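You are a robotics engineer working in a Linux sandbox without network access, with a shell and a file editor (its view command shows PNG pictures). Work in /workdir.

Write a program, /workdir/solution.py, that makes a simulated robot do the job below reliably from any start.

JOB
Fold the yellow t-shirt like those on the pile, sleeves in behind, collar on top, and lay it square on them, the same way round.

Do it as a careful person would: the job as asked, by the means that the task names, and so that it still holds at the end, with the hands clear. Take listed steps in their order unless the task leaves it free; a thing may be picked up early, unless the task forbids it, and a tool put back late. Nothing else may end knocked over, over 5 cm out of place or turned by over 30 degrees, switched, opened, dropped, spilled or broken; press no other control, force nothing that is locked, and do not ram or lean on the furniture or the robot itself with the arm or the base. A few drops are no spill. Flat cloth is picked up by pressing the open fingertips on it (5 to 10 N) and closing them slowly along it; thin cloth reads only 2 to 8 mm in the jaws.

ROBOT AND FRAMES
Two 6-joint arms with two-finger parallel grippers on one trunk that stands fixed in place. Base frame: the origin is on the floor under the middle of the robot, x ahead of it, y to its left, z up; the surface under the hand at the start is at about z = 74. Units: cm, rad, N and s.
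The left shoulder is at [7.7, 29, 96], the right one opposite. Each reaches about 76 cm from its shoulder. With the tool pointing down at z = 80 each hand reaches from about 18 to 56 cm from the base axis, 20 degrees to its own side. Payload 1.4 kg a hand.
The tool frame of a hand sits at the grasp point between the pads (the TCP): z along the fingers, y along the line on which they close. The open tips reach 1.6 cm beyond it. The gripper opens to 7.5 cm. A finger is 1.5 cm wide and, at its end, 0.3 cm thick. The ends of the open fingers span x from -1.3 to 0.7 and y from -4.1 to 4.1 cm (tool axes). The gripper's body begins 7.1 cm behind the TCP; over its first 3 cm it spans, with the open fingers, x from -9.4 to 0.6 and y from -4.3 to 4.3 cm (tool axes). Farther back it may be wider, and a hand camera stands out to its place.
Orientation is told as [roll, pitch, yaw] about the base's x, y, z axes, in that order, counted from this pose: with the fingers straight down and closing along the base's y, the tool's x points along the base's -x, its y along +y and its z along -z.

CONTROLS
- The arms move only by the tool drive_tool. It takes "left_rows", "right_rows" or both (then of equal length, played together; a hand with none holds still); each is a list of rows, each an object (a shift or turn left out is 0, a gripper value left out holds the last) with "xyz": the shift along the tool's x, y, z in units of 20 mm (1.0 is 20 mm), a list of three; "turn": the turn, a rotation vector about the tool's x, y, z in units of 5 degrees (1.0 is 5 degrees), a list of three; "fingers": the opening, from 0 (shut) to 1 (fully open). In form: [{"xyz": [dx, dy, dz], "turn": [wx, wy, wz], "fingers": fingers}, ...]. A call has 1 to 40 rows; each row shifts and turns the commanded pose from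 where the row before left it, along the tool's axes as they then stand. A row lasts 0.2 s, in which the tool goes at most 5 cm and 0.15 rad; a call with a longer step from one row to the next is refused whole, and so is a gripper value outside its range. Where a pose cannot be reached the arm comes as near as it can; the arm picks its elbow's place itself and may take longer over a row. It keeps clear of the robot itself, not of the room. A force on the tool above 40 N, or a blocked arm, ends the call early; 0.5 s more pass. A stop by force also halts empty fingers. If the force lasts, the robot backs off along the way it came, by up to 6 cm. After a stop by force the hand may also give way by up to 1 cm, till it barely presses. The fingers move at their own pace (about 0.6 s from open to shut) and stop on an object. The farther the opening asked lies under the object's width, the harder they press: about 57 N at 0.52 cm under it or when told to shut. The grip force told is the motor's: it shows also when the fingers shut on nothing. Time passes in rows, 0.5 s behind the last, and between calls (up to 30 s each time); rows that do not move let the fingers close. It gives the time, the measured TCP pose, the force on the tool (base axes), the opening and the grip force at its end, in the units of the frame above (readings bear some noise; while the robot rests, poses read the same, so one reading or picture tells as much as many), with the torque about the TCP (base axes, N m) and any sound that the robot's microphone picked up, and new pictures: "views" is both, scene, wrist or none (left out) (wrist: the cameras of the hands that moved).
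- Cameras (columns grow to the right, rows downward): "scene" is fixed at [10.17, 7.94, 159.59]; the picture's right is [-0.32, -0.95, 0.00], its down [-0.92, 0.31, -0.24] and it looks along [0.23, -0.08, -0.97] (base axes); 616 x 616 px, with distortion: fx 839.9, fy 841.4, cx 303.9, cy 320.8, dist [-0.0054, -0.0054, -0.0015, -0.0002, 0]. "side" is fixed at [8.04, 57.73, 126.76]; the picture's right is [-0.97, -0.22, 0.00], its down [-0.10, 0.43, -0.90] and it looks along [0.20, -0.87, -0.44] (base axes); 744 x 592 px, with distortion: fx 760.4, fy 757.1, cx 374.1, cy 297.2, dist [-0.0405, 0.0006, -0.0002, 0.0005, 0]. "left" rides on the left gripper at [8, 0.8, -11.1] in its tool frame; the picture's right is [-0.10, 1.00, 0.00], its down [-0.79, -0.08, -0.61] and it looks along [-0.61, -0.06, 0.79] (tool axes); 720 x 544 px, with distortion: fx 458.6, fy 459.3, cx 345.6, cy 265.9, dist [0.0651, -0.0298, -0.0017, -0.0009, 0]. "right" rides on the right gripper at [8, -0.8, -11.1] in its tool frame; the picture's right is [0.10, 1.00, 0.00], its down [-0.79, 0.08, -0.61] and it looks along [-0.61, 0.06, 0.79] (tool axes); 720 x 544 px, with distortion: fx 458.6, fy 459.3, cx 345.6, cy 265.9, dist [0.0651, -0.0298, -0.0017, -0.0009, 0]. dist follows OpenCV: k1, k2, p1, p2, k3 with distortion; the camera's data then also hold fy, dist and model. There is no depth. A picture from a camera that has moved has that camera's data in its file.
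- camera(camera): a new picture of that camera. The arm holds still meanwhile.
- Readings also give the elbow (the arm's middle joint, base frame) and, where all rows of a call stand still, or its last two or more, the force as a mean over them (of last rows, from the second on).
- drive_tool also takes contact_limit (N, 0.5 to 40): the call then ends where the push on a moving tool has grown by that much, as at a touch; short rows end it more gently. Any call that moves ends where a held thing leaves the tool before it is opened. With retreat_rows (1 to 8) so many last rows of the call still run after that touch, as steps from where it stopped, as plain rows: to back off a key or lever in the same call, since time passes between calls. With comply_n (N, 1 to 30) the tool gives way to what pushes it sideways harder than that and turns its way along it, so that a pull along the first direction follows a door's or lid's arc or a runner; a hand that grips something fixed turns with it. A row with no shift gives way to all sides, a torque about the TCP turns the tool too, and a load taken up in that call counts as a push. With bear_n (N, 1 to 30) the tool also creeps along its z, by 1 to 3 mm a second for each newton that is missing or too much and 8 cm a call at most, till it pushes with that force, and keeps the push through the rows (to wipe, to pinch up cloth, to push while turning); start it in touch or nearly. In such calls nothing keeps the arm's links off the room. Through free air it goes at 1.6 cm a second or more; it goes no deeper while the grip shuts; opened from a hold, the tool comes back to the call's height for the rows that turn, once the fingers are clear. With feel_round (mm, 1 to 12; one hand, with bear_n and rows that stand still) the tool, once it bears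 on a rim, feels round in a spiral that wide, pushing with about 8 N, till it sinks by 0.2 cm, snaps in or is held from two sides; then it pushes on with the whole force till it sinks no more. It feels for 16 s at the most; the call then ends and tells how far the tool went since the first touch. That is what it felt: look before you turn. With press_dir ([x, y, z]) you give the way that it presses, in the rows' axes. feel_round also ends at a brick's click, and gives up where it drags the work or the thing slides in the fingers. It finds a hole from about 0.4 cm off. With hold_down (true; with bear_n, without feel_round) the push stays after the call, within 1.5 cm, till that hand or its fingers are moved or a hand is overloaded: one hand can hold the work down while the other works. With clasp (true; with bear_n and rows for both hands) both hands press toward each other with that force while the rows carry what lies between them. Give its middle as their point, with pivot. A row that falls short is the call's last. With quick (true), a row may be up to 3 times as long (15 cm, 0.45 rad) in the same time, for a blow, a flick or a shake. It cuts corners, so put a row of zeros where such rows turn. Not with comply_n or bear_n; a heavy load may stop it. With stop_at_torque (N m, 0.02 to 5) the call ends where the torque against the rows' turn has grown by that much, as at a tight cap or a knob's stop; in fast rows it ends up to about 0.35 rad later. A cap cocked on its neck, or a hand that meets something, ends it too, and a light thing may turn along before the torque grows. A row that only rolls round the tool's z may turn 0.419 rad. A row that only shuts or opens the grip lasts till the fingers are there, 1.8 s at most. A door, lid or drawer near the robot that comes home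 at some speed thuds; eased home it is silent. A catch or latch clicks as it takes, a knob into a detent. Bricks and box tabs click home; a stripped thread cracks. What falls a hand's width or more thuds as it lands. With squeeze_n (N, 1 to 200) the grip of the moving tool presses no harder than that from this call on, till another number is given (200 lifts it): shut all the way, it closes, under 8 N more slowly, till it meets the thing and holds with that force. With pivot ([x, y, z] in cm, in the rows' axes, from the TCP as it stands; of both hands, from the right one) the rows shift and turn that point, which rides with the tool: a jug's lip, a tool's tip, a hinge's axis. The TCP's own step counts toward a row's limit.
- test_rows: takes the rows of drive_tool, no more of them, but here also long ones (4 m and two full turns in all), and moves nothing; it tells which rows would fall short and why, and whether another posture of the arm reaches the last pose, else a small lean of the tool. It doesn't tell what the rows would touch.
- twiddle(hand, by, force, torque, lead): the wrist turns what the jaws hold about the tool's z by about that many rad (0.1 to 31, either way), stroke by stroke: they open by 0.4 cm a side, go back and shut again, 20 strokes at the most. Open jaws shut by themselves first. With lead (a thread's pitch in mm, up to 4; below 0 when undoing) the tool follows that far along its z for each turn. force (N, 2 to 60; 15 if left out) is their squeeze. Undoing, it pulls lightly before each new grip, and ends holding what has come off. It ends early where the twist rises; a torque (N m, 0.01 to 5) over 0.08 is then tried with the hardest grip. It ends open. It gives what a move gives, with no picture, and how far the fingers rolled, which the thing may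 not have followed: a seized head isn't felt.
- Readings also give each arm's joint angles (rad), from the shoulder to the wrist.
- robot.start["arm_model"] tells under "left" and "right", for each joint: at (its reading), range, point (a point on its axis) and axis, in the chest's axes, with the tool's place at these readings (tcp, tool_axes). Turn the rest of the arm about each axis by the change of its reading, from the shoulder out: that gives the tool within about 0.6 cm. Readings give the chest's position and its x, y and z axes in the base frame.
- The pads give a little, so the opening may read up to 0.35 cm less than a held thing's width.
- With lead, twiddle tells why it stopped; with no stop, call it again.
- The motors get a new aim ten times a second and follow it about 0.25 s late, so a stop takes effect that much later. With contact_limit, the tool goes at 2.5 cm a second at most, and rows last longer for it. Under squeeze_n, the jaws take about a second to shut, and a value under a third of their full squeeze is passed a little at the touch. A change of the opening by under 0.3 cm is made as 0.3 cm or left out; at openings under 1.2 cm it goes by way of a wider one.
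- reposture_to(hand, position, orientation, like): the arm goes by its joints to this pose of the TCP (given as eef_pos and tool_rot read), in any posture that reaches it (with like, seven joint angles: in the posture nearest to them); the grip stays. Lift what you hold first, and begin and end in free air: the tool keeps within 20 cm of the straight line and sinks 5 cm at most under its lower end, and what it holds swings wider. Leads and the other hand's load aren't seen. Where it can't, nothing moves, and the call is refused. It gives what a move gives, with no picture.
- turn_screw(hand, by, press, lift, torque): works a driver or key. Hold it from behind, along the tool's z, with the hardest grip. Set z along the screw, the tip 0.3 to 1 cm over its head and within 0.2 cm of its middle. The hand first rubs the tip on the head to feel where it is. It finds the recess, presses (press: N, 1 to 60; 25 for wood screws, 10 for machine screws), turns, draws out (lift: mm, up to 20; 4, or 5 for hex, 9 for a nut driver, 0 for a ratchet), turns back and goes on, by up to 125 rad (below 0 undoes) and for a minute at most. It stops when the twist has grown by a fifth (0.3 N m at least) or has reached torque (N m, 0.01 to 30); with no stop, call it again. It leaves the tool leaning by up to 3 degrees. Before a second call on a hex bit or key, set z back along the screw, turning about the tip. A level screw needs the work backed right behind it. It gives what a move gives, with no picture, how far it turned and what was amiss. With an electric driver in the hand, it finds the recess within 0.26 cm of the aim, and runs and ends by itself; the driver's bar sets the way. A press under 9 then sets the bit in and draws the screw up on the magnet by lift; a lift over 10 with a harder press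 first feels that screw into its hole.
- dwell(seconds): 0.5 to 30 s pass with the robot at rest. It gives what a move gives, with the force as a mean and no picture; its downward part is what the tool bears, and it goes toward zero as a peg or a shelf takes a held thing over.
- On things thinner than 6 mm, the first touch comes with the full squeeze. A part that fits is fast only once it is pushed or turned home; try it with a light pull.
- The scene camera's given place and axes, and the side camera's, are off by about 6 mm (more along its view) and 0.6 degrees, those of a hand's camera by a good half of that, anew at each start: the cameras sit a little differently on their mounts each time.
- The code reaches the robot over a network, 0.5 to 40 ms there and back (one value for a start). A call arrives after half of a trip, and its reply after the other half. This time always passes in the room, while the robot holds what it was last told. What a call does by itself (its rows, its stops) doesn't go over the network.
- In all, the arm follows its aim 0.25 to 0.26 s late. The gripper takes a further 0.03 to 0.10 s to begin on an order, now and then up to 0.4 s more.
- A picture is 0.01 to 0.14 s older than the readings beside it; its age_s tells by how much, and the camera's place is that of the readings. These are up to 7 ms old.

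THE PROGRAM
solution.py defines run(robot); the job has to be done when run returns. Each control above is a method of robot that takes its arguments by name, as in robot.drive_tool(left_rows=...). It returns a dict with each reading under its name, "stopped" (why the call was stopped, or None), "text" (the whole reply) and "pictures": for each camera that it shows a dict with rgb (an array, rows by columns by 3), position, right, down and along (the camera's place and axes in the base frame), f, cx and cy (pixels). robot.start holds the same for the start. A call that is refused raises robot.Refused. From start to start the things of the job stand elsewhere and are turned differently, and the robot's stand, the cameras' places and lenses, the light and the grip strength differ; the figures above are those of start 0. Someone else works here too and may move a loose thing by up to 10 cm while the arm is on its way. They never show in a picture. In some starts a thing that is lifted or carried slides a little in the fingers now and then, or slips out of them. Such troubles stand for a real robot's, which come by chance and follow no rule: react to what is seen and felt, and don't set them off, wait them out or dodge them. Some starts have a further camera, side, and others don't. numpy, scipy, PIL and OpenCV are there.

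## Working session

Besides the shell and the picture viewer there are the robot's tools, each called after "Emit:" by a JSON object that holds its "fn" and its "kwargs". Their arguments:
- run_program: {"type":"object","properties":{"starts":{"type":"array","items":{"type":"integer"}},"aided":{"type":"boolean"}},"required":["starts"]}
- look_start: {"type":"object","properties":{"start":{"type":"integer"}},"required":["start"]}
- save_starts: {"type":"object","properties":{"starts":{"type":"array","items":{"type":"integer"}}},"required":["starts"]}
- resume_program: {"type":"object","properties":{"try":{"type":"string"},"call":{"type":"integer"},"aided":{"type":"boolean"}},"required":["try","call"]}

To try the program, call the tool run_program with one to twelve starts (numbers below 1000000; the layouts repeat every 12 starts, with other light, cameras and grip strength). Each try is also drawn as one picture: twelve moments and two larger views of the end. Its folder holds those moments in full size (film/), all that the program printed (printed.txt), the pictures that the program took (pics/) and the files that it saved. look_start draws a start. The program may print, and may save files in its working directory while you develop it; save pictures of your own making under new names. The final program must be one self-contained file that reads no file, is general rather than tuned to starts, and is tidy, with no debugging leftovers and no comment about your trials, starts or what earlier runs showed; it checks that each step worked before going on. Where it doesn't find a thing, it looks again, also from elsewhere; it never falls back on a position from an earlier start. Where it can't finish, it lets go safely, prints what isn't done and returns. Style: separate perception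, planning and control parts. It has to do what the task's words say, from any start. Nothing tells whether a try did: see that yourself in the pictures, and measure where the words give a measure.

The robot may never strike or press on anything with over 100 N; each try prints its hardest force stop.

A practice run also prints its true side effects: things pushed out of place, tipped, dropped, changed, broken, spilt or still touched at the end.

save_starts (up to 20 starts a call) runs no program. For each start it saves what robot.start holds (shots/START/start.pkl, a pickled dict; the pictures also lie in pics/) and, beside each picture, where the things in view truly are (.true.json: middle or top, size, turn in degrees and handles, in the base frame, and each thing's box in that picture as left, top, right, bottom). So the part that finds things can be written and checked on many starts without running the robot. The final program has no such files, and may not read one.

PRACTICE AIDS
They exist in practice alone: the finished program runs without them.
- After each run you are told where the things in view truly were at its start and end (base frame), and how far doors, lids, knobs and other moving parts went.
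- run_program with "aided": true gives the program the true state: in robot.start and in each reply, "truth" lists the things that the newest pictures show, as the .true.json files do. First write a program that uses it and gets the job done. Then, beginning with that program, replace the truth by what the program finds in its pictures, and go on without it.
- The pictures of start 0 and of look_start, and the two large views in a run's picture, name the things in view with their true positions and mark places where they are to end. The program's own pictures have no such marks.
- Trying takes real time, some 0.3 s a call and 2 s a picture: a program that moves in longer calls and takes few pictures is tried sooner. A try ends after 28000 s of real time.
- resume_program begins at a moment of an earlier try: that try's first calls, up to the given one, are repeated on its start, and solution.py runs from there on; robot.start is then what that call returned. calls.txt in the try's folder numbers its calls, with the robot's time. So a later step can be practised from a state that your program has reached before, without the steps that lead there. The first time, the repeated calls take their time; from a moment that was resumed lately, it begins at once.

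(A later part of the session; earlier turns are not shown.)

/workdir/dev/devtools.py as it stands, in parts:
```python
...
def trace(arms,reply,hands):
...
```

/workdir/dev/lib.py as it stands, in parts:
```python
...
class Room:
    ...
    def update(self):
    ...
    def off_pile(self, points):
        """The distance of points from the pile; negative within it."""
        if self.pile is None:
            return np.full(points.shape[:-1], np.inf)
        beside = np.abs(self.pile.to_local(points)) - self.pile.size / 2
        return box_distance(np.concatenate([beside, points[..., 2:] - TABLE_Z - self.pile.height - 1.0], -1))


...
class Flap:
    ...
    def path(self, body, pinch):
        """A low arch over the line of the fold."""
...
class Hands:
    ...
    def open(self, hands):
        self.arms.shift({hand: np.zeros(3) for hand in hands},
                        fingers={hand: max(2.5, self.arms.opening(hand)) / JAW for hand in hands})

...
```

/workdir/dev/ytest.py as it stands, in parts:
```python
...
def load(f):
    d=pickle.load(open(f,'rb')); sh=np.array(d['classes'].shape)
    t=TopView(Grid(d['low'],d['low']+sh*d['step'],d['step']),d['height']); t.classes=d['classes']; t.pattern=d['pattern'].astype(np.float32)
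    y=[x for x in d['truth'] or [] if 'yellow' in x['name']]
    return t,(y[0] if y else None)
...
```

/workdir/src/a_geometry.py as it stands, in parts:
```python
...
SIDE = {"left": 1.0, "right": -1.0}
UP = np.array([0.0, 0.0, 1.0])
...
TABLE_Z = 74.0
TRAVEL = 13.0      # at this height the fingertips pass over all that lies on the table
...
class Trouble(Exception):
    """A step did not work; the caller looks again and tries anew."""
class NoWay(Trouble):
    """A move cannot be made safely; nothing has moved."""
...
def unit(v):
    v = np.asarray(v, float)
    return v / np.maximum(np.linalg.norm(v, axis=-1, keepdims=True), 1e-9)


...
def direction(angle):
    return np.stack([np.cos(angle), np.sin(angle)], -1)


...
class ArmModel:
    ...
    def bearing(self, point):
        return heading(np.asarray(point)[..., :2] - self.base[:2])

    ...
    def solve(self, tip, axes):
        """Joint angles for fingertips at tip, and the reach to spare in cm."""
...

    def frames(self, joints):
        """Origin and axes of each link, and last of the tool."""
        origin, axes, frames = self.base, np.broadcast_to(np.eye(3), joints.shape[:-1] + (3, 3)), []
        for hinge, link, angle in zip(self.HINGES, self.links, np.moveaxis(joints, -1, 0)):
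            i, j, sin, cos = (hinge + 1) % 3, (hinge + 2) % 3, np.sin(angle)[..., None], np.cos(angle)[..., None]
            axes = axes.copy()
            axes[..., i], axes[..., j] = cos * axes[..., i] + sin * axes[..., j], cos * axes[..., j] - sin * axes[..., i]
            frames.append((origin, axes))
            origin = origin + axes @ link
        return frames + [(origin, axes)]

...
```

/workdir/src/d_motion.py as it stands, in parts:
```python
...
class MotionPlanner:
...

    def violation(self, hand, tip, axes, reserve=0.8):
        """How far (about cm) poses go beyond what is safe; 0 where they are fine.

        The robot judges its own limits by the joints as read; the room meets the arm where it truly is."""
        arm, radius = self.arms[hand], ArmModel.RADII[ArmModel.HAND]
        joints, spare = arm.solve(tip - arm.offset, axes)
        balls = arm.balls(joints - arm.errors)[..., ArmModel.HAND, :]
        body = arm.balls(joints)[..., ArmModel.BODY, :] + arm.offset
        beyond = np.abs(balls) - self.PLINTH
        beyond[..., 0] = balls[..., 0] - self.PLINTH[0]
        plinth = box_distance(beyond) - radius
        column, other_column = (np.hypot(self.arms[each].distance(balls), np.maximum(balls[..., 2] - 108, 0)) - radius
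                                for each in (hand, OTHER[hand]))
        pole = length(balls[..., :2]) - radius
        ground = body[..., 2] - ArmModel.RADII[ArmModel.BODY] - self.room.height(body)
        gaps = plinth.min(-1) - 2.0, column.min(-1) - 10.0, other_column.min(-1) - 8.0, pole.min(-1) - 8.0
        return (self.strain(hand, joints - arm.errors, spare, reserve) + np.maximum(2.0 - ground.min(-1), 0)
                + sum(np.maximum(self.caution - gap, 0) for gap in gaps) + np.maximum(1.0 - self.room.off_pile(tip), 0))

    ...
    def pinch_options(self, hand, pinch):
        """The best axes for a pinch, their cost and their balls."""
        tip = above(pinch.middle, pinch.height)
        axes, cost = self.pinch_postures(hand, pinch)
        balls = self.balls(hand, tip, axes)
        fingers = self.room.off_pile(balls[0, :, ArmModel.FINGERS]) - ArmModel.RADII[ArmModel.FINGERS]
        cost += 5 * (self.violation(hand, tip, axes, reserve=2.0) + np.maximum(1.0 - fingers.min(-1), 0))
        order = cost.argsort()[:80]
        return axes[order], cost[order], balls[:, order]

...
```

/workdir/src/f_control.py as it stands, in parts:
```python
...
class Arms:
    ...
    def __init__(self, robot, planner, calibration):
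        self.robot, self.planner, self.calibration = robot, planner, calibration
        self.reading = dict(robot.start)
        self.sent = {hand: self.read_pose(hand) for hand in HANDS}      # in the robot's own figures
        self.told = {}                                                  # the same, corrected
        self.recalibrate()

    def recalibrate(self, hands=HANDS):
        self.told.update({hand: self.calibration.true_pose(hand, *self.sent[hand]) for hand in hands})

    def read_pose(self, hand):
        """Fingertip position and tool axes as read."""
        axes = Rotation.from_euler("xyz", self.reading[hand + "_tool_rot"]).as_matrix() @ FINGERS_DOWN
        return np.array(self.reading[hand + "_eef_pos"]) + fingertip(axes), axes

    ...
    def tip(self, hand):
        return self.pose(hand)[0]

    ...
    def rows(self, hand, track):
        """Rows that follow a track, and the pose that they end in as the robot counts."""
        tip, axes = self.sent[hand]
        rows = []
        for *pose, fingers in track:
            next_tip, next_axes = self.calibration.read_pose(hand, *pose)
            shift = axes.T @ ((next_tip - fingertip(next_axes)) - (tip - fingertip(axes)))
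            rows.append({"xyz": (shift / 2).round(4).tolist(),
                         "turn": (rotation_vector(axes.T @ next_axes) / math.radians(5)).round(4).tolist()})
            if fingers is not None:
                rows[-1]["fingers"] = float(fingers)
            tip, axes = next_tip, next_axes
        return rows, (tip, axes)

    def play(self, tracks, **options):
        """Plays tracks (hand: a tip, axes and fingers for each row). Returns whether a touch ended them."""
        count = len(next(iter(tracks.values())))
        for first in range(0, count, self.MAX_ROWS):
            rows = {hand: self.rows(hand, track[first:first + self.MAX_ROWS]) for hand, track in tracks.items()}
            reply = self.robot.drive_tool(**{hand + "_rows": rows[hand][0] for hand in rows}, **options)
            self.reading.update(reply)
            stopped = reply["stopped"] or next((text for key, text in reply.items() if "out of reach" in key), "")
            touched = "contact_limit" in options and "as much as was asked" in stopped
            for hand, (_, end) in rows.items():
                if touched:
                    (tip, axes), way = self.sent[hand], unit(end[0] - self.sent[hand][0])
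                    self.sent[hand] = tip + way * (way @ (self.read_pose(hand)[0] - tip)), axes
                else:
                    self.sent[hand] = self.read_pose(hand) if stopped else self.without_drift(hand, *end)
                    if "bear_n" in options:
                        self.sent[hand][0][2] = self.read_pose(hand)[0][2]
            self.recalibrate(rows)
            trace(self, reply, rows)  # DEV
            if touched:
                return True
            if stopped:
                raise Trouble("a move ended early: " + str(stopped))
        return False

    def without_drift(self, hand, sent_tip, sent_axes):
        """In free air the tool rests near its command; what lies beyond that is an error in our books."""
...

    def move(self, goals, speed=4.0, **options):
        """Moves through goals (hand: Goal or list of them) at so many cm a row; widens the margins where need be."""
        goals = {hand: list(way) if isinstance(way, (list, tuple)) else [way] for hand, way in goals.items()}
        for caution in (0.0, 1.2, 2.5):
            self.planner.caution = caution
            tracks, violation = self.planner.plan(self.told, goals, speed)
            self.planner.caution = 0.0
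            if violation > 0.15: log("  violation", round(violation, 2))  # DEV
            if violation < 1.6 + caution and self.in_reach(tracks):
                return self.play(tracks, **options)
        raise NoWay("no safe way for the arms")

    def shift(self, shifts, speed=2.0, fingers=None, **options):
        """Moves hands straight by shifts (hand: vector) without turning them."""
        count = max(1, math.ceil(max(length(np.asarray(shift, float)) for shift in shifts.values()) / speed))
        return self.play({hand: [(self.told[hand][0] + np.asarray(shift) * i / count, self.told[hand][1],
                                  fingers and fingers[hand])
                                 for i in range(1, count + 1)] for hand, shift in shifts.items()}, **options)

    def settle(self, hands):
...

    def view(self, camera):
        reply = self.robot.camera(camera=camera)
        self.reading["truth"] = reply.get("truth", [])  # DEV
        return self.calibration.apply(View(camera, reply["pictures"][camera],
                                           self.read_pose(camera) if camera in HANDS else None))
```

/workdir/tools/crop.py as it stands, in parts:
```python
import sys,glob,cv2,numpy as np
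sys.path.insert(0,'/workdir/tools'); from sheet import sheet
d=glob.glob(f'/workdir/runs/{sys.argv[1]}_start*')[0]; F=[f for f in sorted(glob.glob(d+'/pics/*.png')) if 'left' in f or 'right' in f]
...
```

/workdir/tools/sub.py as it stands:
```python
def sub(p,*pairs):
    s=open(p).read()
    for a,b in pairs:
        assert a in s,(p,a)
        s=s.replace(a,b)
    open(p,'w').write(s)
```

View /workdir/v/a.jpg

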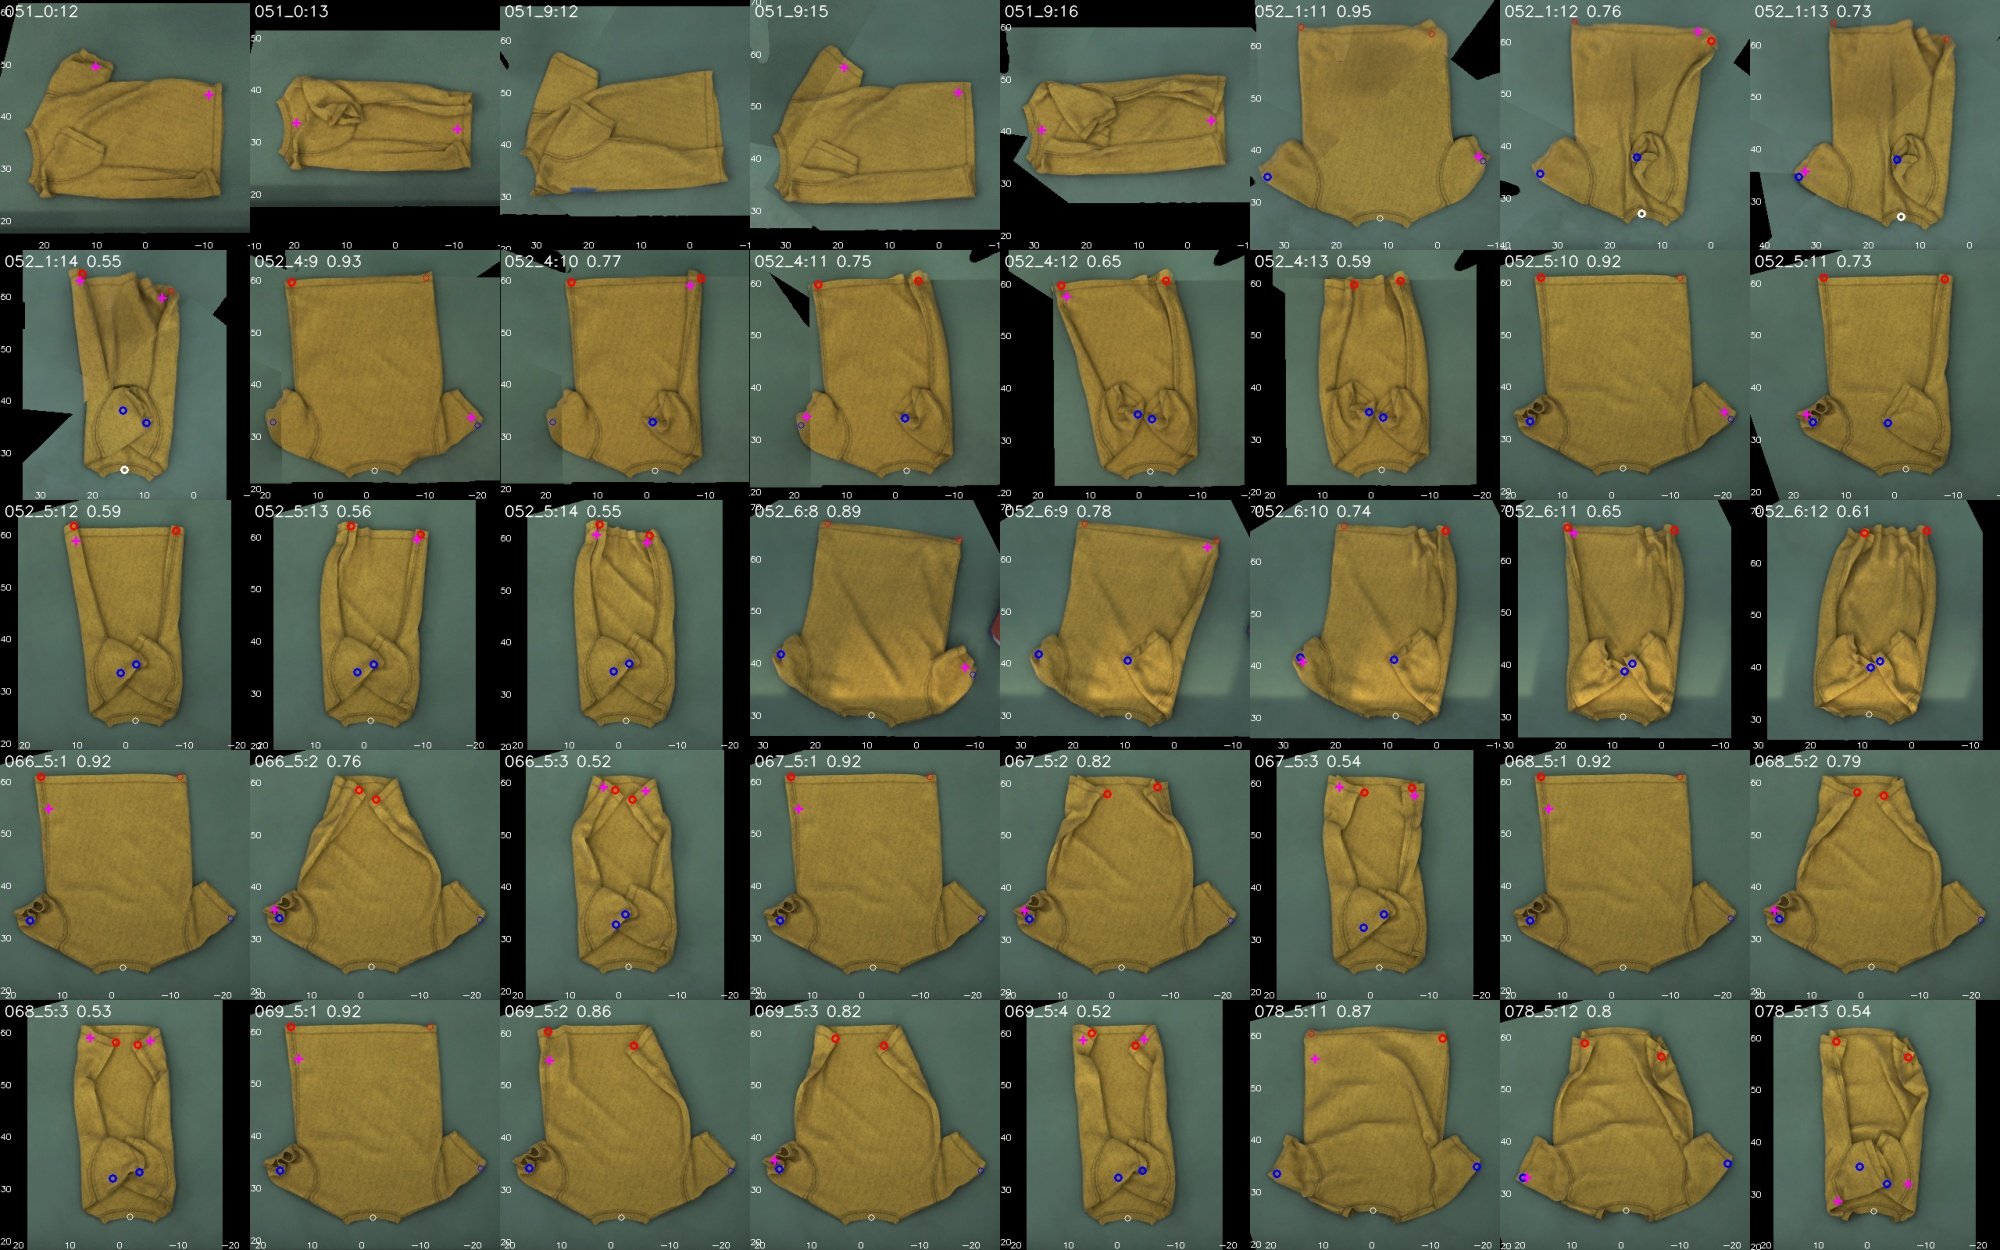

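```bash
cd /workdir && for s in 16 17 18 20 23; do echo == $s; grep -m1 -B19 "took no hold" runs/080_start$s/log.txt | grep -v -E "w2.4|w2.5|weak|option" | cut -c1-170; done; echo == 15; sed -n 166,183p runs/080_start15/log.txt | grep -v -E "w2.4|w2.5|weak|option"| cut -c1-170
```

```text
== 16
  close left [0.4 0. ] 0.66
  close right [-0.3 -2.2] 0.21
t=303.3 (3s) l:[28.5 15.4 76.8] e[-0.4 0.1 0.1] 0.6d F[ 0. -0. 2.] w3.44  
t=307.5 (12s) l:[29.8 14. 74.7] e[-0.1 0.  0. ] 0.4d F[-4. -1. -0.] w0.08  
t=310.5 (1s) l:[28. 15.2 76.5] e[-0.4 -0. -0.1] 0.8d F[ 1. -1. -0.] w4.4  
t=314.7 (7s) l:[29.4 13.6 74.7] e[-0.1 0. -0. ] 0.6d F[-2. 2. 2.] w0.13  
t=317.7 (2s) l:[28.1 14.9 76.7] e[-0.3 -0.1 -0.1] 0.8d F[ 1. -1. -2.] w5.32  
t=321.9 (7s) l:[30. 12.9 74.8] e[-0. -0. 0.] 0.4d F[-2. 2. 1.] w0.08  
  TROUBLE a pinch took no hold
== 17
t=523.9 (0s) r:[ 24.6 -24.3 79.5] e[-0.1 -0.4 -0. ] 0.5d F[-0. 0. 1.] w4.21  
  close right [0.  0.3] 0.81
t=525.1 (2s) r:[ 24.7 -24.3 77.3] e[-0.1 -0.6 0.1] 0.6d F[0. 0. 1.] w4.21  
t=529.6 (12s) r:[ 26.4 -23.2 74.7] e[-0. -0.2 -0. ] 0.6d F[-1. -1. 2.] w0.0  
t=533.0 (1s) r:[ 24.7 -24.  77.3] e[ 0.2 -0.1 -0.1] 0.8d F[ 2. 1. -1.] w5.1  
t=537.6 (10s) r:[ 26.6 -22.8 75. ] e[-0. -0.1 0. ] 0.7d F[-2. -1. 1.] w0.0  
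t=540.5 (2s) r:[ 24.7 -23.9 77.3] e[-0.1 0.1 -0.1] 0.7d F[ 1. 1. -1.] w6.0  
t=545.1 (11s) r:[ 27.1 -22.4 74.8] e[-0.1 -0.  0. ] 0.5d F[-2. -1. 1.] w0.12  
  TROUBLE a pinch took no hold
== 18
t=561.7 (0s) l:[29.5 27.7 79.2] e[ 0.1 0.2 -0.3] 0.6d F[-0. -0. 1.] w4.2  
  close left [0. 0.] 0.67
t=563.0 (2s) l:[29.4 27.6 77.3] e[ 0.  0.3 -0.2] 0.5d F[0. 1. 0.] w4.2  
t=567.8 (9s) l:[29.1 25.6 74.7] e[ 0.1 0.1 -0. ] 0.6d F[-1. 1. 0.] w0.0  
t=570.8 (1s) l:[29.3 27.1 77.3] e[ 0.2 -0. -0.2] 0.9d F[ 2. -1. -2.] w5.1  
t=575.5 (9s) l:[28.7 24.8 75.1] e[ 0.  0.1 -0. ] 0.8d F[-1. 0. 0.] w0.0  
t=578.5 (1s) l:[28.9 27. 77.4] e[-0. -0.1 -0. ] 0.6d F[ 1. -1. -1.] w6.0  
t=583.2 (10s) l:[28.6 24.2 75.2] e[ 0.1 0. -0. ] 0.4d F[1. 1. 0.] w0.0  
  TROUBLE a pinch took no hold
== 20
  close left [-0.3  0.1] 0.6
  close right [-0.3 -0.6] 0.29
t=737.2 (3s) l:[35.2 29.9 77.3] e[-0.4 0.3 0. ] 0.7d F[-2. 0. 1.] w4.19  
t=741.8 (10s) l:[36.7 28.2 74.3] e[0. 0.1 0. ] 0.3d F[-3. -0. 2.] w0.0  
t=744.8 (3s) l:[35.2 29.6 77.3] e[-0. -0.1 -0.1] 1.0d F[ 2. -1. -1.] w5.1  
t=749.4 (10s) l:[36.7 27.6 74.5] e[ 0.1 0. -0. ] 0.7d F[-3. 1. 1.] w0.0  
t=752.4 (4s) l:[35.5 29.3 77.4] e[ 0.1 -0.1 -0.1] 0.9d F[ 2. -0. -1.] w6.0  
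t=757.2 (13s) l:[37.2 26.9 74.6] e[ 0.1 0. -0. ] 0.8d F[-2. 0. 1.] w0.0  
  TROUBLE a pinch took no hold
== 23
  close left [-0.1 -0.1] 0.58
  close right [ 0.  -0.3] 0.57
t=155.6 (3s) l:[25.9 38.9 77.2] e[-0.1 -0.6 0.1] 1.5d F[ 0. -1. 1.] w4.2  
t=160.0 (12s) l:[27.4 37.5 74.8] e[-0. -0.2 0. ] 1.1d F[-1. 0. 1.] w0.0  
t=163.1 (1s) l:[26.2 38.7 77.2] e[ 0.2 -0.1 -0.2] 1.5d F[ 2. 0. -0.] w5.1  
t=167.7 (6s) l:[27.9 36.9 74.9] e[ 0.1 -0.  0. ] 0.9d F[-1. -1. 0.] w0.0  
t=170.9 (3s) l:[26.4 38.7 77.5] e[0.5 0.1 0. ] 1.3d F[ 2. 1. -1.] w6.0  
t=175.7 (7s) l:[28.3 36.5 75.2] e[0.1 0. 0. ] 0.8d F[-3. -1. 0.] w0.0  
  TROUBLE a pinch took no hold
== 15
t=244.9 (1s) l:[50.5 -5.9 79.2] e[0.4 0. 0.2] 1.2d F[ 1. -2. 1.] w3.46 r:[ 25.3 -13.4 78.9] e[ 0.2 -0.  0. ] 0.8d F[-2. -1. -0.] w3.46  
  close left [0.1 1.3] 0.32
  close right [0.4 0.1] 0.66
t=246.4 (5s) l:[49.4 -5.2 76. ] e[-0.1 0.3 -0.3] 1.0d F[ 5. -3. -0.] w3.46  
t=250.4 (16s) l:[48.7 -5.9 74.3] e[ 0.9 -0.9 -0.1] 3.5d F[ 4. -0. 8.] w0.17  
t=251.7 (7s) r:[ 23.4 -12.9 76.6] e[ 0. -0.2 0.2] 0.5d F[-1. 0. 1.] w3.46  
t=255.6 (19s) r:[ 25. -11.8 75. ] e[0.1 0. 0. ] 0.7d F[-1. -1. 0.] w0.0  
t=258.6 (5s) r:[ 23. -12.6 76.7] e[-0.1 -0.3 0. ] 0.6d F[ 2. 0. -1.] w4.41  
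t=262.8 (21s) r:[ 25.1 -11.2 75. ] e[0. 0. 0.] 0.9d F[-2. -1. 1.] w0.0  
t=265.7 (6s) r:[ 22.6 -12.1 76.7] e[-0.3 -0.3 -0.1] 0.7d F[ 2. 1. -0.] w5.28  
t=269.9 (22s) r:[ 25.2 -10.4 75.1] e[-0.1 0.  0. ] 1.1d F[-1. -1. 1.] w0.0  
```

```bash
cd /workdir && sed -n 1,119p src/a_geometry.py; cat src/b_cameras.py
```

```text
import math
from collections import Counter
from contextlib import suppress
from dataclasses import dataclass, replace
from itertools import takewhile

import cv2
import numpy as np
from scipy import ndimage, optimize
from scipy.spatial import cKDTree
from scipy.spatial.distance import cdist
from scipy.spatial.transform import Rotation

cv2.setNumThreads(1)

# ======================================================================================
# Geometry (base frame, cm and rad)
# ======================================================================================

HANDS = ("left", "right")
OTHER = {"left": "right", "right": "left"}
SIDE = {"left": 1.0, "right": -1.0}
UP = np.array([0.0, 0.0, 1.0])
FINGERS_DOWN = np.diag([-1.0, 1.0, -1.0])
JAW = 7.5          # widest opening
TABLE_Z = 74.0
TRAVEL = 13.0      # at this height the fingertips pass over all that lies on the table
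NEAREST = 23.5     # low hands have to stay this far ahead of the robot


class Trouble(Exception):
    """A step did not work; the caller looks again and tries anew."""


class NoWay(Trouble):
    """A move cannot be made safely; nothing has moved."""


class Missed(Trouble):
    """A pinch took no hold; the shirt lies as it lay."""


def unit(v):
    v = np.asarray(v, float)
    return v / np.maximum(np.linalg.norm(v, axis=-1, keepdims=True), 1e-9)


def length(v):
    return np.linalg.norm(v, axis=-1)


def wrap(angle):
    return (angle + np.pi) % (2 * np.pi) - np.pi


def heading(v):
    v = np.asarray(v)
    return np.arctan2(v[..., 1], v[..., 0])


def direction(angle):
    return np.stack([np.cos(angle), np.sin(angle)], -1)


def left_of(v):
    v = np.asarray(v)
    return np.stack([-v[..., 1], v[..., 0]], -1)


def above(xy, height):
    """Points at a height over the table."""
    xy = np.asarray(xy, float)[..., :2]
    return np.concatenate([xy, np.broadcast_to(TABLE_Z + np.asarray(height), xy.shape[:-1])[..., None]], -1)


def box_distance(beyond):
    """The distance from a box, of points that lie so far beyond its faces along each axis."""
    return length(np.maximum(beyond, 0)) + np.minimum(beyond.max(-1), 0)


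def rotation(vector):
    vector = np.asarray(vector, float)
    return Rotation.from_rotvec(vector.reshape(-1, 3)).as_matrix().reshape(vector.shape + (3,))


def rotation_vector(matrix):
    return Rotation.from_matrix(matrix).as_rotvec()


def tool_axes(yaw, lean):
    """Fingers down, turned by yaw, then leaned so that they point toward the level vector lean."""
    yaw, lean = np.asarray(yaw, float), np.asarray(lean, float)
    tilt = np.stack([lean[..., 1], -lean[..., 0], np.zeros(lean.shape[:-1])], -1)
    return rotation(tilt) @ rotation(yaw[..., None] * UP) @ FINGERS_DOWN


def fingertip(axes):
    """From the TCP to the tip: the part of the fingers' ends that first touches the table, a corner where they lean."""
    return 1.6 * axes[..., 2] - (0.3 + 0.8 * np.clip(2.5 * axes[..., 2:, 0], -1, 1)) * axes[..., 0]


def yaw_and_lean(axes):
    """The inverse of tool_axes."""
    fingers = axes[:, 2]
    lean = unit(fingers[:2]) * math.acos(np.clip(-fingers[2], -1, 1))
    upright = rotation([-lean[1], lean[0], 0.0]) @ axes
    return math.atan2(-upright[1, 0], -upright[0, 0]), lean


@dataclass
class Frame:
    """An origin and a heading on the table (or stacks of them): points lie so far ahead, so far to the left."""
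    origin: np.ndarray
    turn: float

    @property
    def axis(self):
        return direction(self.turn)



# ======================================================================================
# Perception: cameras and their calibration
# ======================================================================================

NOTHING, UNKNOWN, TABLE, YELLOW, RED, BLUE = range(6)


def colour_classes(rgb):
    """Sorts pixels by two log ratios: one that a colour cast leaves alone, one taken against the table's."""
    red, green, blue = cv2.split(np.log(cv2.GaussianBlur(rgb.astype(np.float32), (0, 0), 1.0) + 4))
    greenish, warmth = green - red + 0.8 * (green - blue), red - blue
    table = (greenish > 0.2) & (warmth < 0.35)
    warmth -= np.median(warmth[table]) if table.mean() > 0.02 else -0.1
    classes = np.full(greenish.shape, UNKNOWN, np.uint8)
    classes[greenish > 0.17] = TABLE
    classes[(greenish > 0.12) & (warmth > 0.55)] = YELLOW
    classes[greenish < -0.3] = RED
    classes[(greenish < 0.17) & (warmth < -0.2)] = BLUE
    return classes


class View:
    """A picture and its camera; hand_pose is the pose as read of the hand that bears the camera."""

    def __init__(self, name, picture, hand_pose=None):
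        self.name, self.hand_pose = name, hand_pose
        self.rgb = np.asarray(picture["rgb"])
        self.focus = np.array([picture["f"], picture.get("fy", picture["f"])])
        self.centre = np.array([picture["cx"], picture["cy"]])
        self.distortion = np.array(picture.get("dist", np.zeros(5)), float)
        self.given = np.array(picture["position"], float), np.array([picture[key] for key in ("right", "down", "along")])
        self.position, self.axes = self.given
        self.classes = colour_classes(self.rgb)

    def correct(self, twist):
        self.position, self.axes = self.given[0] + twist[3:], self.given[1] @ rotation(twist[:3]).T

    def project(self, points):
        local = (points - self.position) @ self.axes.T
        x, y = np.moveaxis(local[..., :2] / np.maximum(local[..., 2:], 1e-3), -1, 0)
        k1, k2, p1, p2, k3 = self.distortion
        r2 = np.minimum(x * x + y * y, 1.5)
        gain = 1 + r2 * (k1 + r2 * (k2 + r2 * k3))
        bent = np.stack([x * gain + 2 * p1 * x * y + p2 * (r2 + 2 * x * x),
                         y * gain + 2 * p2 * x * y + p1 * (r2 + 2 * y * y)], -1)
        return np.where((r2 < 1.5)[..., None], bent * self.focus + self.centre, -1e3)

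    def from_above(self, grid, height):
        """Colour classes and log brightness as they lie on a level plane at that height."""
        pixels = self.project(above(grid.points(), height)).astype(np.float32)
        shrink = grid.step * self.focus[0] * abs(self.axes[2, 2]) / (self.position[2] - TABLE_Z - height)
        shade = cv2.GaussianBlur(self.rgb.mean(-1, dtype=np.float32), (0, 0), max(0.6, 0.5 * shrink))
        return (cv2.remap(self.classes, pixels, None, cv2.INTER_NEAREST, borderValue=NOTHING),
                cv2.remap(np.log(shade + 10), pixels, None, cv2.INTER_LINEAR, borderMode=cv2.BORDER_REPLICATE))


def fine_pattern(shade, cells):
    """Creases, seams and weave, without the light's slow changes."""
    return np.tanh(8 * (shade - cv2.GaussianBlur(shade, (0, 0), cells)))


class Calibration:
    """Finds the joints' offsets and the cameras' true places from features that several views share."""

    # An arm's errors: six joint offsets, a shift of the whole arm, and its camera's turn and shift.
    HAND_SPREAD = np.array([0.008, 0.006, 0.012, 0.05, 0.025, 0.045] + [0.25] * 3 + [0.006] * 3 + [0.22] * 3)
    FIXED_SPREAD = np.array([0.007] * 3 + [0.4] * 3)
    PLAY = np.array([0.001, 0.001, 0.001, 0.003, 0.003, 0.004])     # of each joint, anew in each view

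    def __init__(self, arms):
        self.arms = arms
        self.errors = {"left": np.zeros(15), "right": np.zeros(15), "scene": np.zeros(6)}
        # In the middle of its range an arm's fingertips are about right, whatever its joints' offsets.
        self.middle = {hand: arm.twists(np.array([40.0, 24 * SIDE[hand], 90.0]), FINGERS_DOWN) * [0, 0, 0, 1, 1, 1]
                       for hand, arm in arms.items()}

    def adopt(self, errors):
        self.errors = errors
        for hand, arm in self.arms.items():
            arm.errors = errors[hand][:6]
            arm.offset = errors[hand][6:9] - arm.errors @ self.middle[hand][:, 3:]

    def twists(self, hand, tip, axes):
        return np.vstack([self.arms[hand].twists(tip, axes) - self.middle[hand], np.eye(6)[3:]])

    def error_at(self, hand, tip, axes):
        twist = self.errors[hand][:9] @ self.twists(hand, tip, axes)
        return twist[3:], rotation(twist[:3])

    def true_pose(self, hand, tip, axes):
        """The pose that a hand has where it reads so."""
        shift, turn = self.error_at(hand, tip, axes)
        return tip + shift, turn @ axes

    def read_pose(self, hand, tip, axes):
        """What a hand reads where it has that pose."""
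        read = tip, axes
        for _ in range(3):
            shift, turn = self.error_at(hand, *read)
            read = tip - shift, turn.T @ axes
        return read

    def effects(self, view):
        """The camera's turn and shift for each error."""
        if view.hand_pose is None:
            return np.eye(6)
        tip, axes = view.hand_pose
        joints = self.twists(view.name, tip, axes)
        joints[:, 3:] += np.cross(joints[:, :3], view.given[0] - tip)
        return np.vstack([joints, np.kron(np.eye(2), axes.T)])

    def apply(self, view):
        view.correct(self.errors[view.name] @ self.effects(view))
        return view

    @staticmethod
    def features(view, centre):
        grid, height = Grid.around(centre, 16, 0.07), 2.0
        classes, shade = view.from_above(grid, height)
        picture = (127 + 127 * fine_pattern(shade, 12)).astype(np.uint8)
        usable = grid.grow(classes == YELLOW, 0.4) & ~grid.grow(grid.grow(classes <= UNKNOWN, -0.2), 0.5)
        found, looks = cv2.SIFT_create(700, contrastThreshold=0.02).detectAndCompute(picture, usable.astype(np.uint8))
        if len(found) < 20:
            return None
        rays = unit(above(grid.place([point.pt[::-1] for point in found]), height) - view.position)
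        return rays @ view.axes.T, looks, np.radians([point.angle for point in found])

    @staticmethod
    def shared(first, second):
        """Rays (in each camera's axes) to the features that two views have in common."""
        pairs = cv2.BFMatcher().knnMatch(first[1], second[1], k=2)
        pairs = np.array([(best.queryIdx, best.trainIdx) for best, other in pairs
                          if best.distance < 0.8 * other.distance], int).reshape(-1, 2)
        pairs = pairs[np.abs(wrap(first[2][pairs[:, 0]] - second[2][pairs[:, 1]])) < 0.5]
        if len(pairs) < 12:
            return None
        rays = first[0][pairs[:, 0]], second[0][pairs[:, 1]]
        fits = cv2.findEssentialMat(*(ray[:, :2] / ray[:, 2:] for ray in rays), np.eye(3), cv2.RANSAC, 0.999, 0.0025)[1]
        if fits is None or fits.sum() < 12:
            return None
        keep = np.flatnonzero(fits)
        keep = keep[::math.ceil(len(keep) / 40)]
        return rays[0][keep], rays[1][keep]

    def fit(self, views, centre):
        """Adjusts to views of the shirt lying about centre; returns the names of the views that took part."""
        features = [self.features(view, centre) for view in views]
        links = [(i, j, self.shared(features[i], features[j])) for i in range(len(views)) for j in range(i)
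                 if features[i] and features[j]]
        links = [link for link in links if link[2]]
        if not links:
            return []
        owners = [np.concatenate([np.full(len(link[2][0]), link[k]) for link in links]) for k in (0, 1)]
        rays = [np.concatenate([link[2][k] @ views[link[k]].given[1] for link in links]) for k in (0, 1)]
        first = {"left": 0, "right": 15, "scene": 30}
        spread = np.r_[self.HAND_SPREAD, self.HAND_SPREAD, self.FIXED_SPREAD, np.tile(self.PLAY, len(views))]
        effects = np.zeros((len(views), len(spread), 6))
        for i, view in enumerate(views):
            own = self.effects(view)
            effects[i, first[view.name]:first[view.name] + len(own)] = own
            if view.hand_pose is not None:
                effects[i, 36 + 6 * i:42 + 6 * i] = own[:6] + self.middle[view.name]
        places = np.array([view.given[0] for view in views])

        def misfit(scaled, width):
            twists = (scaled * spread) @ effects
            turns, moved = rotation(twists[:, :3]), places + twists[:, 3:]
            a, b = (np.einsum("nij,nj->ni", turns[owners[k]], rays[k]) for k in (0, 1))
            base = moved[owners[1]] - moved[owners[0]]
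            normals = np.cross(base, a), np.cross(base, b)
            miss = 500 * (normals[0] * b).sum(-1) / np.hypot(length(normals[0]), length(normals[1]))
            return np.r_[np.sign(miss) * width * np.sqrt(np.log1p((miss / width) ** 2)), scaled]

        scaled = np.zeros(len(spread))
        for width in (20.0, 3.0, 0.8):
            scaled = optimize.least_squares(misfit, scaled, args=(width,), max_nfev=8).x
        self.adopt({name: (scaled * spread)[first[name]:first[name] + len(self.errors[name])] for name in first})
        for view, twist in zip(views, (scaled * spread) @ effects):
            view.correct(twist)
        return [views[i].name for i in np.unique(owners)]
```

```bash
cd /workdir && cat > tools/pinches.py <<'E'
import sys,glob,re,numpy as np
rows=[]
for f in sorted(glob.glob(f'/workdir/runs/{sys.argv[1]}_start*/log.txt')):
    prev={}
    for l in open(f):
        if not l.startswith('t='): continue
        for m in re.finditer(r'([lr]):\[([^\]]*)\] e\[([^\]]*)\] \S+ F\[([^\]]*)\] w([\d.]+)',l):
            h=m[1]; p=np.array(m[2].split(),float); F=np.array(m[4].split(),float); w=float(m[5])
            if h in prev and prev[h][2]>2 and w<1.0 and p[2]<77.5: rows.append((f.split('/')[-2][9:],h,*p,F[2],prev[h][1][2],w,prev[h][0][2]))
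            prev[h]=(p,F,w)
a=np.array([r[2:] for r in rows]); print(len(a))
for lo,hi in((-9,1.5),(1.5,3.5),(3.5,5.5),(5.5,8.5),(8.5,12),(12,50)):
    k=(a[:,3]>=lo)&(a[:,3]<hi); print(lo,hi,k.sum(),'weak',(a[k,5]<.14).sum(),'z',np.percentile(a[k,2],[10,50,90]).round(1) if k.any() else '', 'x',np.percentile(a[k,0],[10,50,90]).round(0) if k.any() else '')
print([ (r[0],r[1],round(r[2]),round(r[3]),r[4],r[5],r[7]) for r in rows if r[5]<3.5][:60])
E
python3 tools/pinches.py 080
```

```text
373
-9 1.5 20 weak 16 z [74.5 74.8 75.1] x [25. 28. 33.]
1.5 3.5 9 weak 3 z [74.3 74.5 74.7] x [27. 32. 33.]
3.5 5.5 14 weak 0 z [73.9 74.2 74.6] x [31. 56. 64.]
5.5 8.5 253 weak 11 z [74.  74.3 74.6] x [26. 49. 60.]
8.5 12 65 weak 2 z [74.1 74.3 74.6] x [26. 41. 53.]
12 50 12 weak 1 z [73.9 74.2 74.4] x [26. 30. 36.]
[('12', 'r', 28, -11, np.float64(74.8), np.float64(1.0), 0.21), ('12', 'l', 33, 19, np.float64(74.7), np.float64(1.0), 0.0), ('12', 'r', 25, -19, np.float64(74.4), np.float64(1.0), 0.24), ('13', 'l', 28, 28, np.float64(74.7), np.float64(2.0), 0.23), ('14', 'l', 32, 25, np.float64(74.5), np.float64(3.0), 0.22), ('15', 'l', 32, 22, np.float64(74.5), np.float64(2.0), 0.24), ('15', 'r', 25, -12, np.float64(75.0), np.float64(0.0), 0.0), ('15', 'r', 25, -11, np.float64(75.0), np.float64(1.0), 0.0), ('15', 'r', 25, -10, np.float64(75.1), np.float64(1.0), 0.0), ('16', 'l', 30, 14, np.float64(74.7), np.float64(-0.0), 0.08), ('16', 'l', 29, 14, np.float64(74.7), np.float64(2.0), 0.13), ('16', 'l', 30, 13, np.float64(74.8), np.float64(1.0), 0.08), ('16', 'l', 28, 13, np.float64(74.4), np.float64(3.0), 0.22), ('17', 'r', 32, -20, np.float64(74.3), np.float64(2.0), 0.2), ('17', 'r', 26, -23, np.float64(74.7), np.float64(2.0), 0.0), ('17', 'r', 27, -23, np.float64(75.0), np.float64(1.0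), 0.0), ('17', 'r', 27, -22, np.float64(74.8), np.float64(1.0), 0.12), ('17', 'r', 26, -23, np.float64(74.5), np.float64(1.0), 0.2), ('18', 'l', 29, 26, np.float64(74.7), np.float64(0.0), 0.0), ('18', 'l', 29, 25, np.float64(75.1), np.float64(0.0), 0.0), ('18', 'l', 29, 24, np.float64(75.2), np.float64(0.0), 0.0), ('18', 'l', 29, 25, np.float64(74.9), np.float64(1.0), 0.17), ('20', 'l', 32, 13, np.float64(74.4), np.float64(3.0), 0.37), ('20', 'l', 37, 28, np.float64(74.3), np.float64(2.0), 0.0), ('20', 'l', 37, 28, np.float64(74.5), np.float64(1.0), 0.0), ('20', 'l', 37, 27, np.float64(74.6), np.float64(1.0), 0.0), ('23', 'l', 27, 38, np.float64(74.8), np.float64(1.0), 0.0), ('23', 'l', 28, 37, np.float64(74.9), np.float64(0.0), 0.0), ('23', 'l', 28, 36, np.float64(75.2), np.float64(0.0), 0.0)]
```

```bash
cd /workdir && cat tools/sub.py && cp -r src src_v3 && cat > /tmp/e1.py <<'E'
import sys; sys.path.insert(0,'/workdir/tools')
from sub import sub
sub('src/a_geometry.py',
('''    def frames(self, joints):
        """Origin''','''    def spare_at(self, bend):
        """The reach to spare with the elbow bent so."""
        upper, fore = self.links[1:3, 2]
        return upper + fore - np.sqrt(upper ** 2 + fore ** 2 + 2 * upper * fore * np.cos(np.maximum(bend, 0)))

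    def drawn_in(self, tip, axes):
        """The nearest tip at which the elbow stays bent: a straight one can snap through."""
        return tip - np.r_[direction(self.bearing(tip)), 0] * np.clip(1.4 - self.solve(tip, axes)[1], 0, 2.5)

    def frames(self, joints):
        """Origin'''))
sub('src/d_motion.py',
('def violation(self, hand, tip, axes, reserve=0.8):','def violation(self, hand, tip, axes, reserve=1.6):'),
('''        joints, spare = arm.solve(tip - arm.offset, axes)
        balls''','''        joints, spare = arm.solve(tip - arm.offset, axes)
        spare = np.minimum(spare, arm.spare_at(joints[..., 2] - arm.errors[2]))
        balls'''),
('''+ sum(np.maximum(self.caution - gap, 0) for gap in gaps) + np.maximum(1.0 - self.room.off_pile(tip), 0))''',
 '''+ sum(np.maximum(self.caution - gap, 0) for gap in gaps) + 3 * np.maximum(1.0 - self.room.off_pile(tip), 0))'''),
('reserve=2.0) +','reserve=2.8) +'))
sub('src/f_control.py',
('''            next_tip, next_axes = self.calibration.read_pose(hand, *pose)
''','''            next_tip, next_axes = self.calibration.read_pose(hand, *pose)
            next_tip = self.planner.arms[hand].drawn_in(next_tip, next_axes)
'''),
('''            stopped = reply["stopped"] or next((text for key, text in reply.items() if "out of reach" in key), "")
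            touched = "contact_limit" in options and "as much as was asked" in stopped
            for hand, (_, end) in rows.items():
                if touched:
                    (tip, axes), way = self.sent[hand], unit(end[0] - self.sent[hand][0])
                    self.sent[hand] = tip + way * (way @ (self.read_pose(hand)[0] - tip)), axes
                else:
                    self.sent[hand] = self.read_pose(hand) if stopped else self.without_drift(hand, *end)
                    if "bear_n" in options:
                        self.sent[hand][0][2] = self.read_pose(hand)[0][2]
            self.recalibrate(rows)
            trace(self, reply, rows)  # DEV
            if touched:
                return True
            if stopped:
                raise Trouble("a move ended early: " + str(stopped))
        return False
''','''            stopped = reply["stopped"] or self.shortfall(reply)
            for hand, (_, end) in rows.items():
                self.sent[hand] = self.read_pose(hand) if stopped else self.without_drift(hand, *end)
                if "bear_n" in options:
                    self.sent[hand][0][2] = self.read_pose(hand)[0][2]
            self.recalibrate(rows)
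            trace(self, reply, rows)  # DEV
            if stopped:
                raise Trouble("a move ended early: " + stopped)

    @staticmethod
    def shortfall(reply):
        """What the robot says of poses that it missed by more than a little."""
        for text in (text for key, text in reply.items() if "out of reach" in key):
            misses = re.findall(r"short by ([\\d.]+) cm and ([\\d.]+) rad", text)
            if not misses or any(float(shift) > 0.6 or float(turn) > 0.08 for shift, turn in misses):
                return text
        return None
'''),
('''for each row). Returns whether a touch ended them."""''','''for each row)."""'''),
('''                return self.play(tracks, **options)
        raise NoWay("no safe way for the arms")
''','''                return self.play(tracks)
        raise NoWay("no safe way for the arms")
'''),
('def move(self, goals, speed=4.0, **options):','def move(self, goals, speed=4.0):'),
('''    def shift(self, shifts, speed=2.0, fingers=None, **options):''','''    def shift(self, shifts, speed=2.0, fingers=None):'''),
('''        return self.play({hand: [(self.told[hand][0] + np.asarray(shift) * i / count, self.told[hand][1],
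                                  fingers and fingers[hand])
                                 for i in range(1, count + 1)] for hand, shift in shifts.items()}, **options)
''','''        self.play({hand: [(self.told[hand][0] + np.asarray(shift) * i / count, self.told[hand][1], fingers and fingers[hand])
                          for i in range(1, count + 1)] for hand, shift in shifts.items()})
'''),
('''    def view(self, camera):''','''    def go_home(self, hand):
        """Lets the robot find its own way back to the start's posture, from one that the planner cannot leave."""
        with suppress(Trouble):
            self.shift({hand: UP * max(0.0, TABLE_Z + TRAVEL + 5 - self.tip(hand)[2])})
        home = self.home
        self.reading.update(self.robot.reposture_to(hand=hand, position=list(home[hand + "_eef_pos"] + np.r_[0, 12 * SIDE[hand], 0]),
                                                    orientation=home[hand + "_tool_rot"], like=home[hand + "_joint angles"]))
        self.sent[hand] = self.read_pose(hand)
        self.recalibrate([hand])

    def view(self, camera):'''),
('''        self.reading = dict(robot.start)
''','''        self.home, self.reading = robot.start, dict(robot.start)
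'''))
sub('src/a_geometry.py',('import math\n','import math\nimport re\n'))
E
python3 /tmp/e1.py; grep -n "contact_limit" src/*.py; python3 - <<'E'
import pickle
s=pickle.load(open('/workdir/shots/0/start.pkl','rb')); print({k:(v if k not in('pictures','arm_model','text') else '..') for k,v in s.items()})
E
cat dev/fake.py | head -70
```

```text
def sub(p,*pairs):
    s=open(p).read()
    for a,b in pairs:
        assert a in s,(p,a)
        s=s.replace(a,b)
    open(p,'w').write(s)
{'stopped': None, 'text': '..', 'time_s': 0.0, 'left_eef_pos': [30.43, 13.66, 97.3], 'left_tool_rot': [-0.013, -0.002, -0.007], 'left_wrist_force': [-0.4, 1.3, 0.0], 'left_ft_torque': [-0.03, 0.02, 0.0], 'left_gripper_width': 7.5, 'left_grasp_force': 0.1, 'left_joint angles': [0.511, 0.222, 0.0, 1.606, 1.307, 1.56, 0.504], 'left_elbow': [12.8, 26.19, 121.82], 'right_eef_pos': [30.97, -12.58, 97.27], 'right_tool_rot': [0.009, -0.002, 0.01], 'right_wrist_force': [-0.9, -0.1, 0.9], 'right_ft_torque': [-0.01, -0.03, -0.01], 'right_gripper_width': 7.5, 'right_grasp_force': 0.0, 'right_joint angles': [0.534, 0.258, 0.0, 1.56, 1.316, 1.566, 0.524], 'right_elbow': [13.6, -25.49, 121.51], 'chest position': [-0.0, 0.01, 95.99], 'chest axes': [[1.0, 0.0004, 0.0], [-0.0004, 1.0, 0.0], [0.0, 0.0, 1.0]], 'pictures': '..', 'arm_model': '..'}
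"""A stand-in robot that only follows rows, to catch errors before a run."""
import sys,os,pickle,json,glob,numpy as np,time
from scipy.spatial.transform import Rotation as R
FD=np.diag([-1.,1,-1])
class Fake:
    class Refused(Exception): pass
    def __init__(s,n):
        s.start=pickle.load(open(f'/workdir/shots/{n}/start.pkl','rb')); s.r={k:v for k,v in s.start.items() if k not in('pictures','arm_model')}
        d=json.load(open(f'/workdir/shots/{n}/pics/000_scene.true.json')); s.start['truth']=s.r['truth']=d if isinstance(d,list) else d['things']; s.r['stopped']=None
        s.p0={h:s.pose(h) for h in('left','right')}
        from cam import Cam; import cv2
        s.world=None
        for k in ('side','left','right','scene'):
            im=Cam(s.start['pictures'][k]).ortho(74,0,100,-70,70,0.1); hsv=cv2.cvtColor(im,cv2.COLOR_RGB2HSV); ok=(hsv[...,1]>45)&(hsv[...,2]>30)
            if s.world is None: s.world=im*0+np.uint8([75,100,85]); s.world[850:]=50; s.world[:150]=150
            s.world[ok]=im[ok]
    def pose(s,h): return np.array(s.r[h+'_eef_pos']),R.from_euler('xyz',s.r[h+'_tool_rot']).as_matrix()@FD
    def drive_tool(s,**k):
        s.r['stopped']=None
        for h in('left','right'):
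            p,a=s.pose(h)
            for row in k.get(h+'_rows',[]):
                assert np.linalg.norm(row['xyz'])*2<=5*(3 if k.get('quick') else 1) and np.linalg.norm(row['turn'])*0.0873<=0.15*(3 if k.get('quick') else 1),row
                p=p+a@np.array(row['xyz'])*2; a=a@R.from_rotvec(np.radians(5)*np.array(row['turn'])).as_matrix()
                if 'fingers' in row: s.r[h+'_gripper_width']=max(0.3,7.5*row['fingers'])
                if 'contact_limit' in k and ((p+1.6*a[:,2])[2]<74.1 or len(k)>2 and np.linalg.norm(p-s.pose('left' if h=='right' else 'right')[0])>25): s.r['stopped']='as much as was asked'; break
            if 'bear_n' in k and h+'_rows' in k: p[2]=74.2-1.6*a[2,2]
            s.r[h+'_eef_pos']=p.tolist(); s.r[h+'_tool_rot']=R.from_matrix(a@FD).as_euler('xyz').tolist()
        s.r['time_s']=round(s.r['time_s']+0.5+0.2*max(len(k.get(h+'_rows',[])) for h in('left','right')),1)
        return dict(s.r)
    def test_rows(s,**k): return {'text':'every row is in reach'}
    def camera(s,camera):
        from cam import Cam; import cv2
        pic=dict(s.start['pictures'][camera])
        if camera in s.p0:
            (p0,a0),(p,a)=s.p0[camera],s.pose(camera); T=a@a0.T
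            pic['position']=p+T@(pic['position']-p0)
            for k in('right','down','along'): pic[k]=T@pic[k]
        c=Cam(pic); h,w=c.rgb.shape[:2]; uv=np.stack(np.meshgrid(np.arange(w),np.arange(h)),-1).astype(float); P=c.onplane(uv,74)
        pic['rgb']=cv2.remap(s.world,((70-P[...,1])/.1).astype(np.float32),((100-P[...,0])/.1).astype(np.float32),cv2.INTER_LINEAR)
        return {'pictures':{camera:pic},'truth':s.r['truth']}
if __name__=='__main__':
    sys.path[:0]=['/workdir','/workdir/dev']; n=int(sys.argv[1]); d=f'/tmp/fake_start{n}'; os.system(f'rm -rf {d}; mkdir {d}'); os.chdir(d)
    import solution; t=time.time(); solution.run(Fake(n)); print('done',time.time()-t)
```

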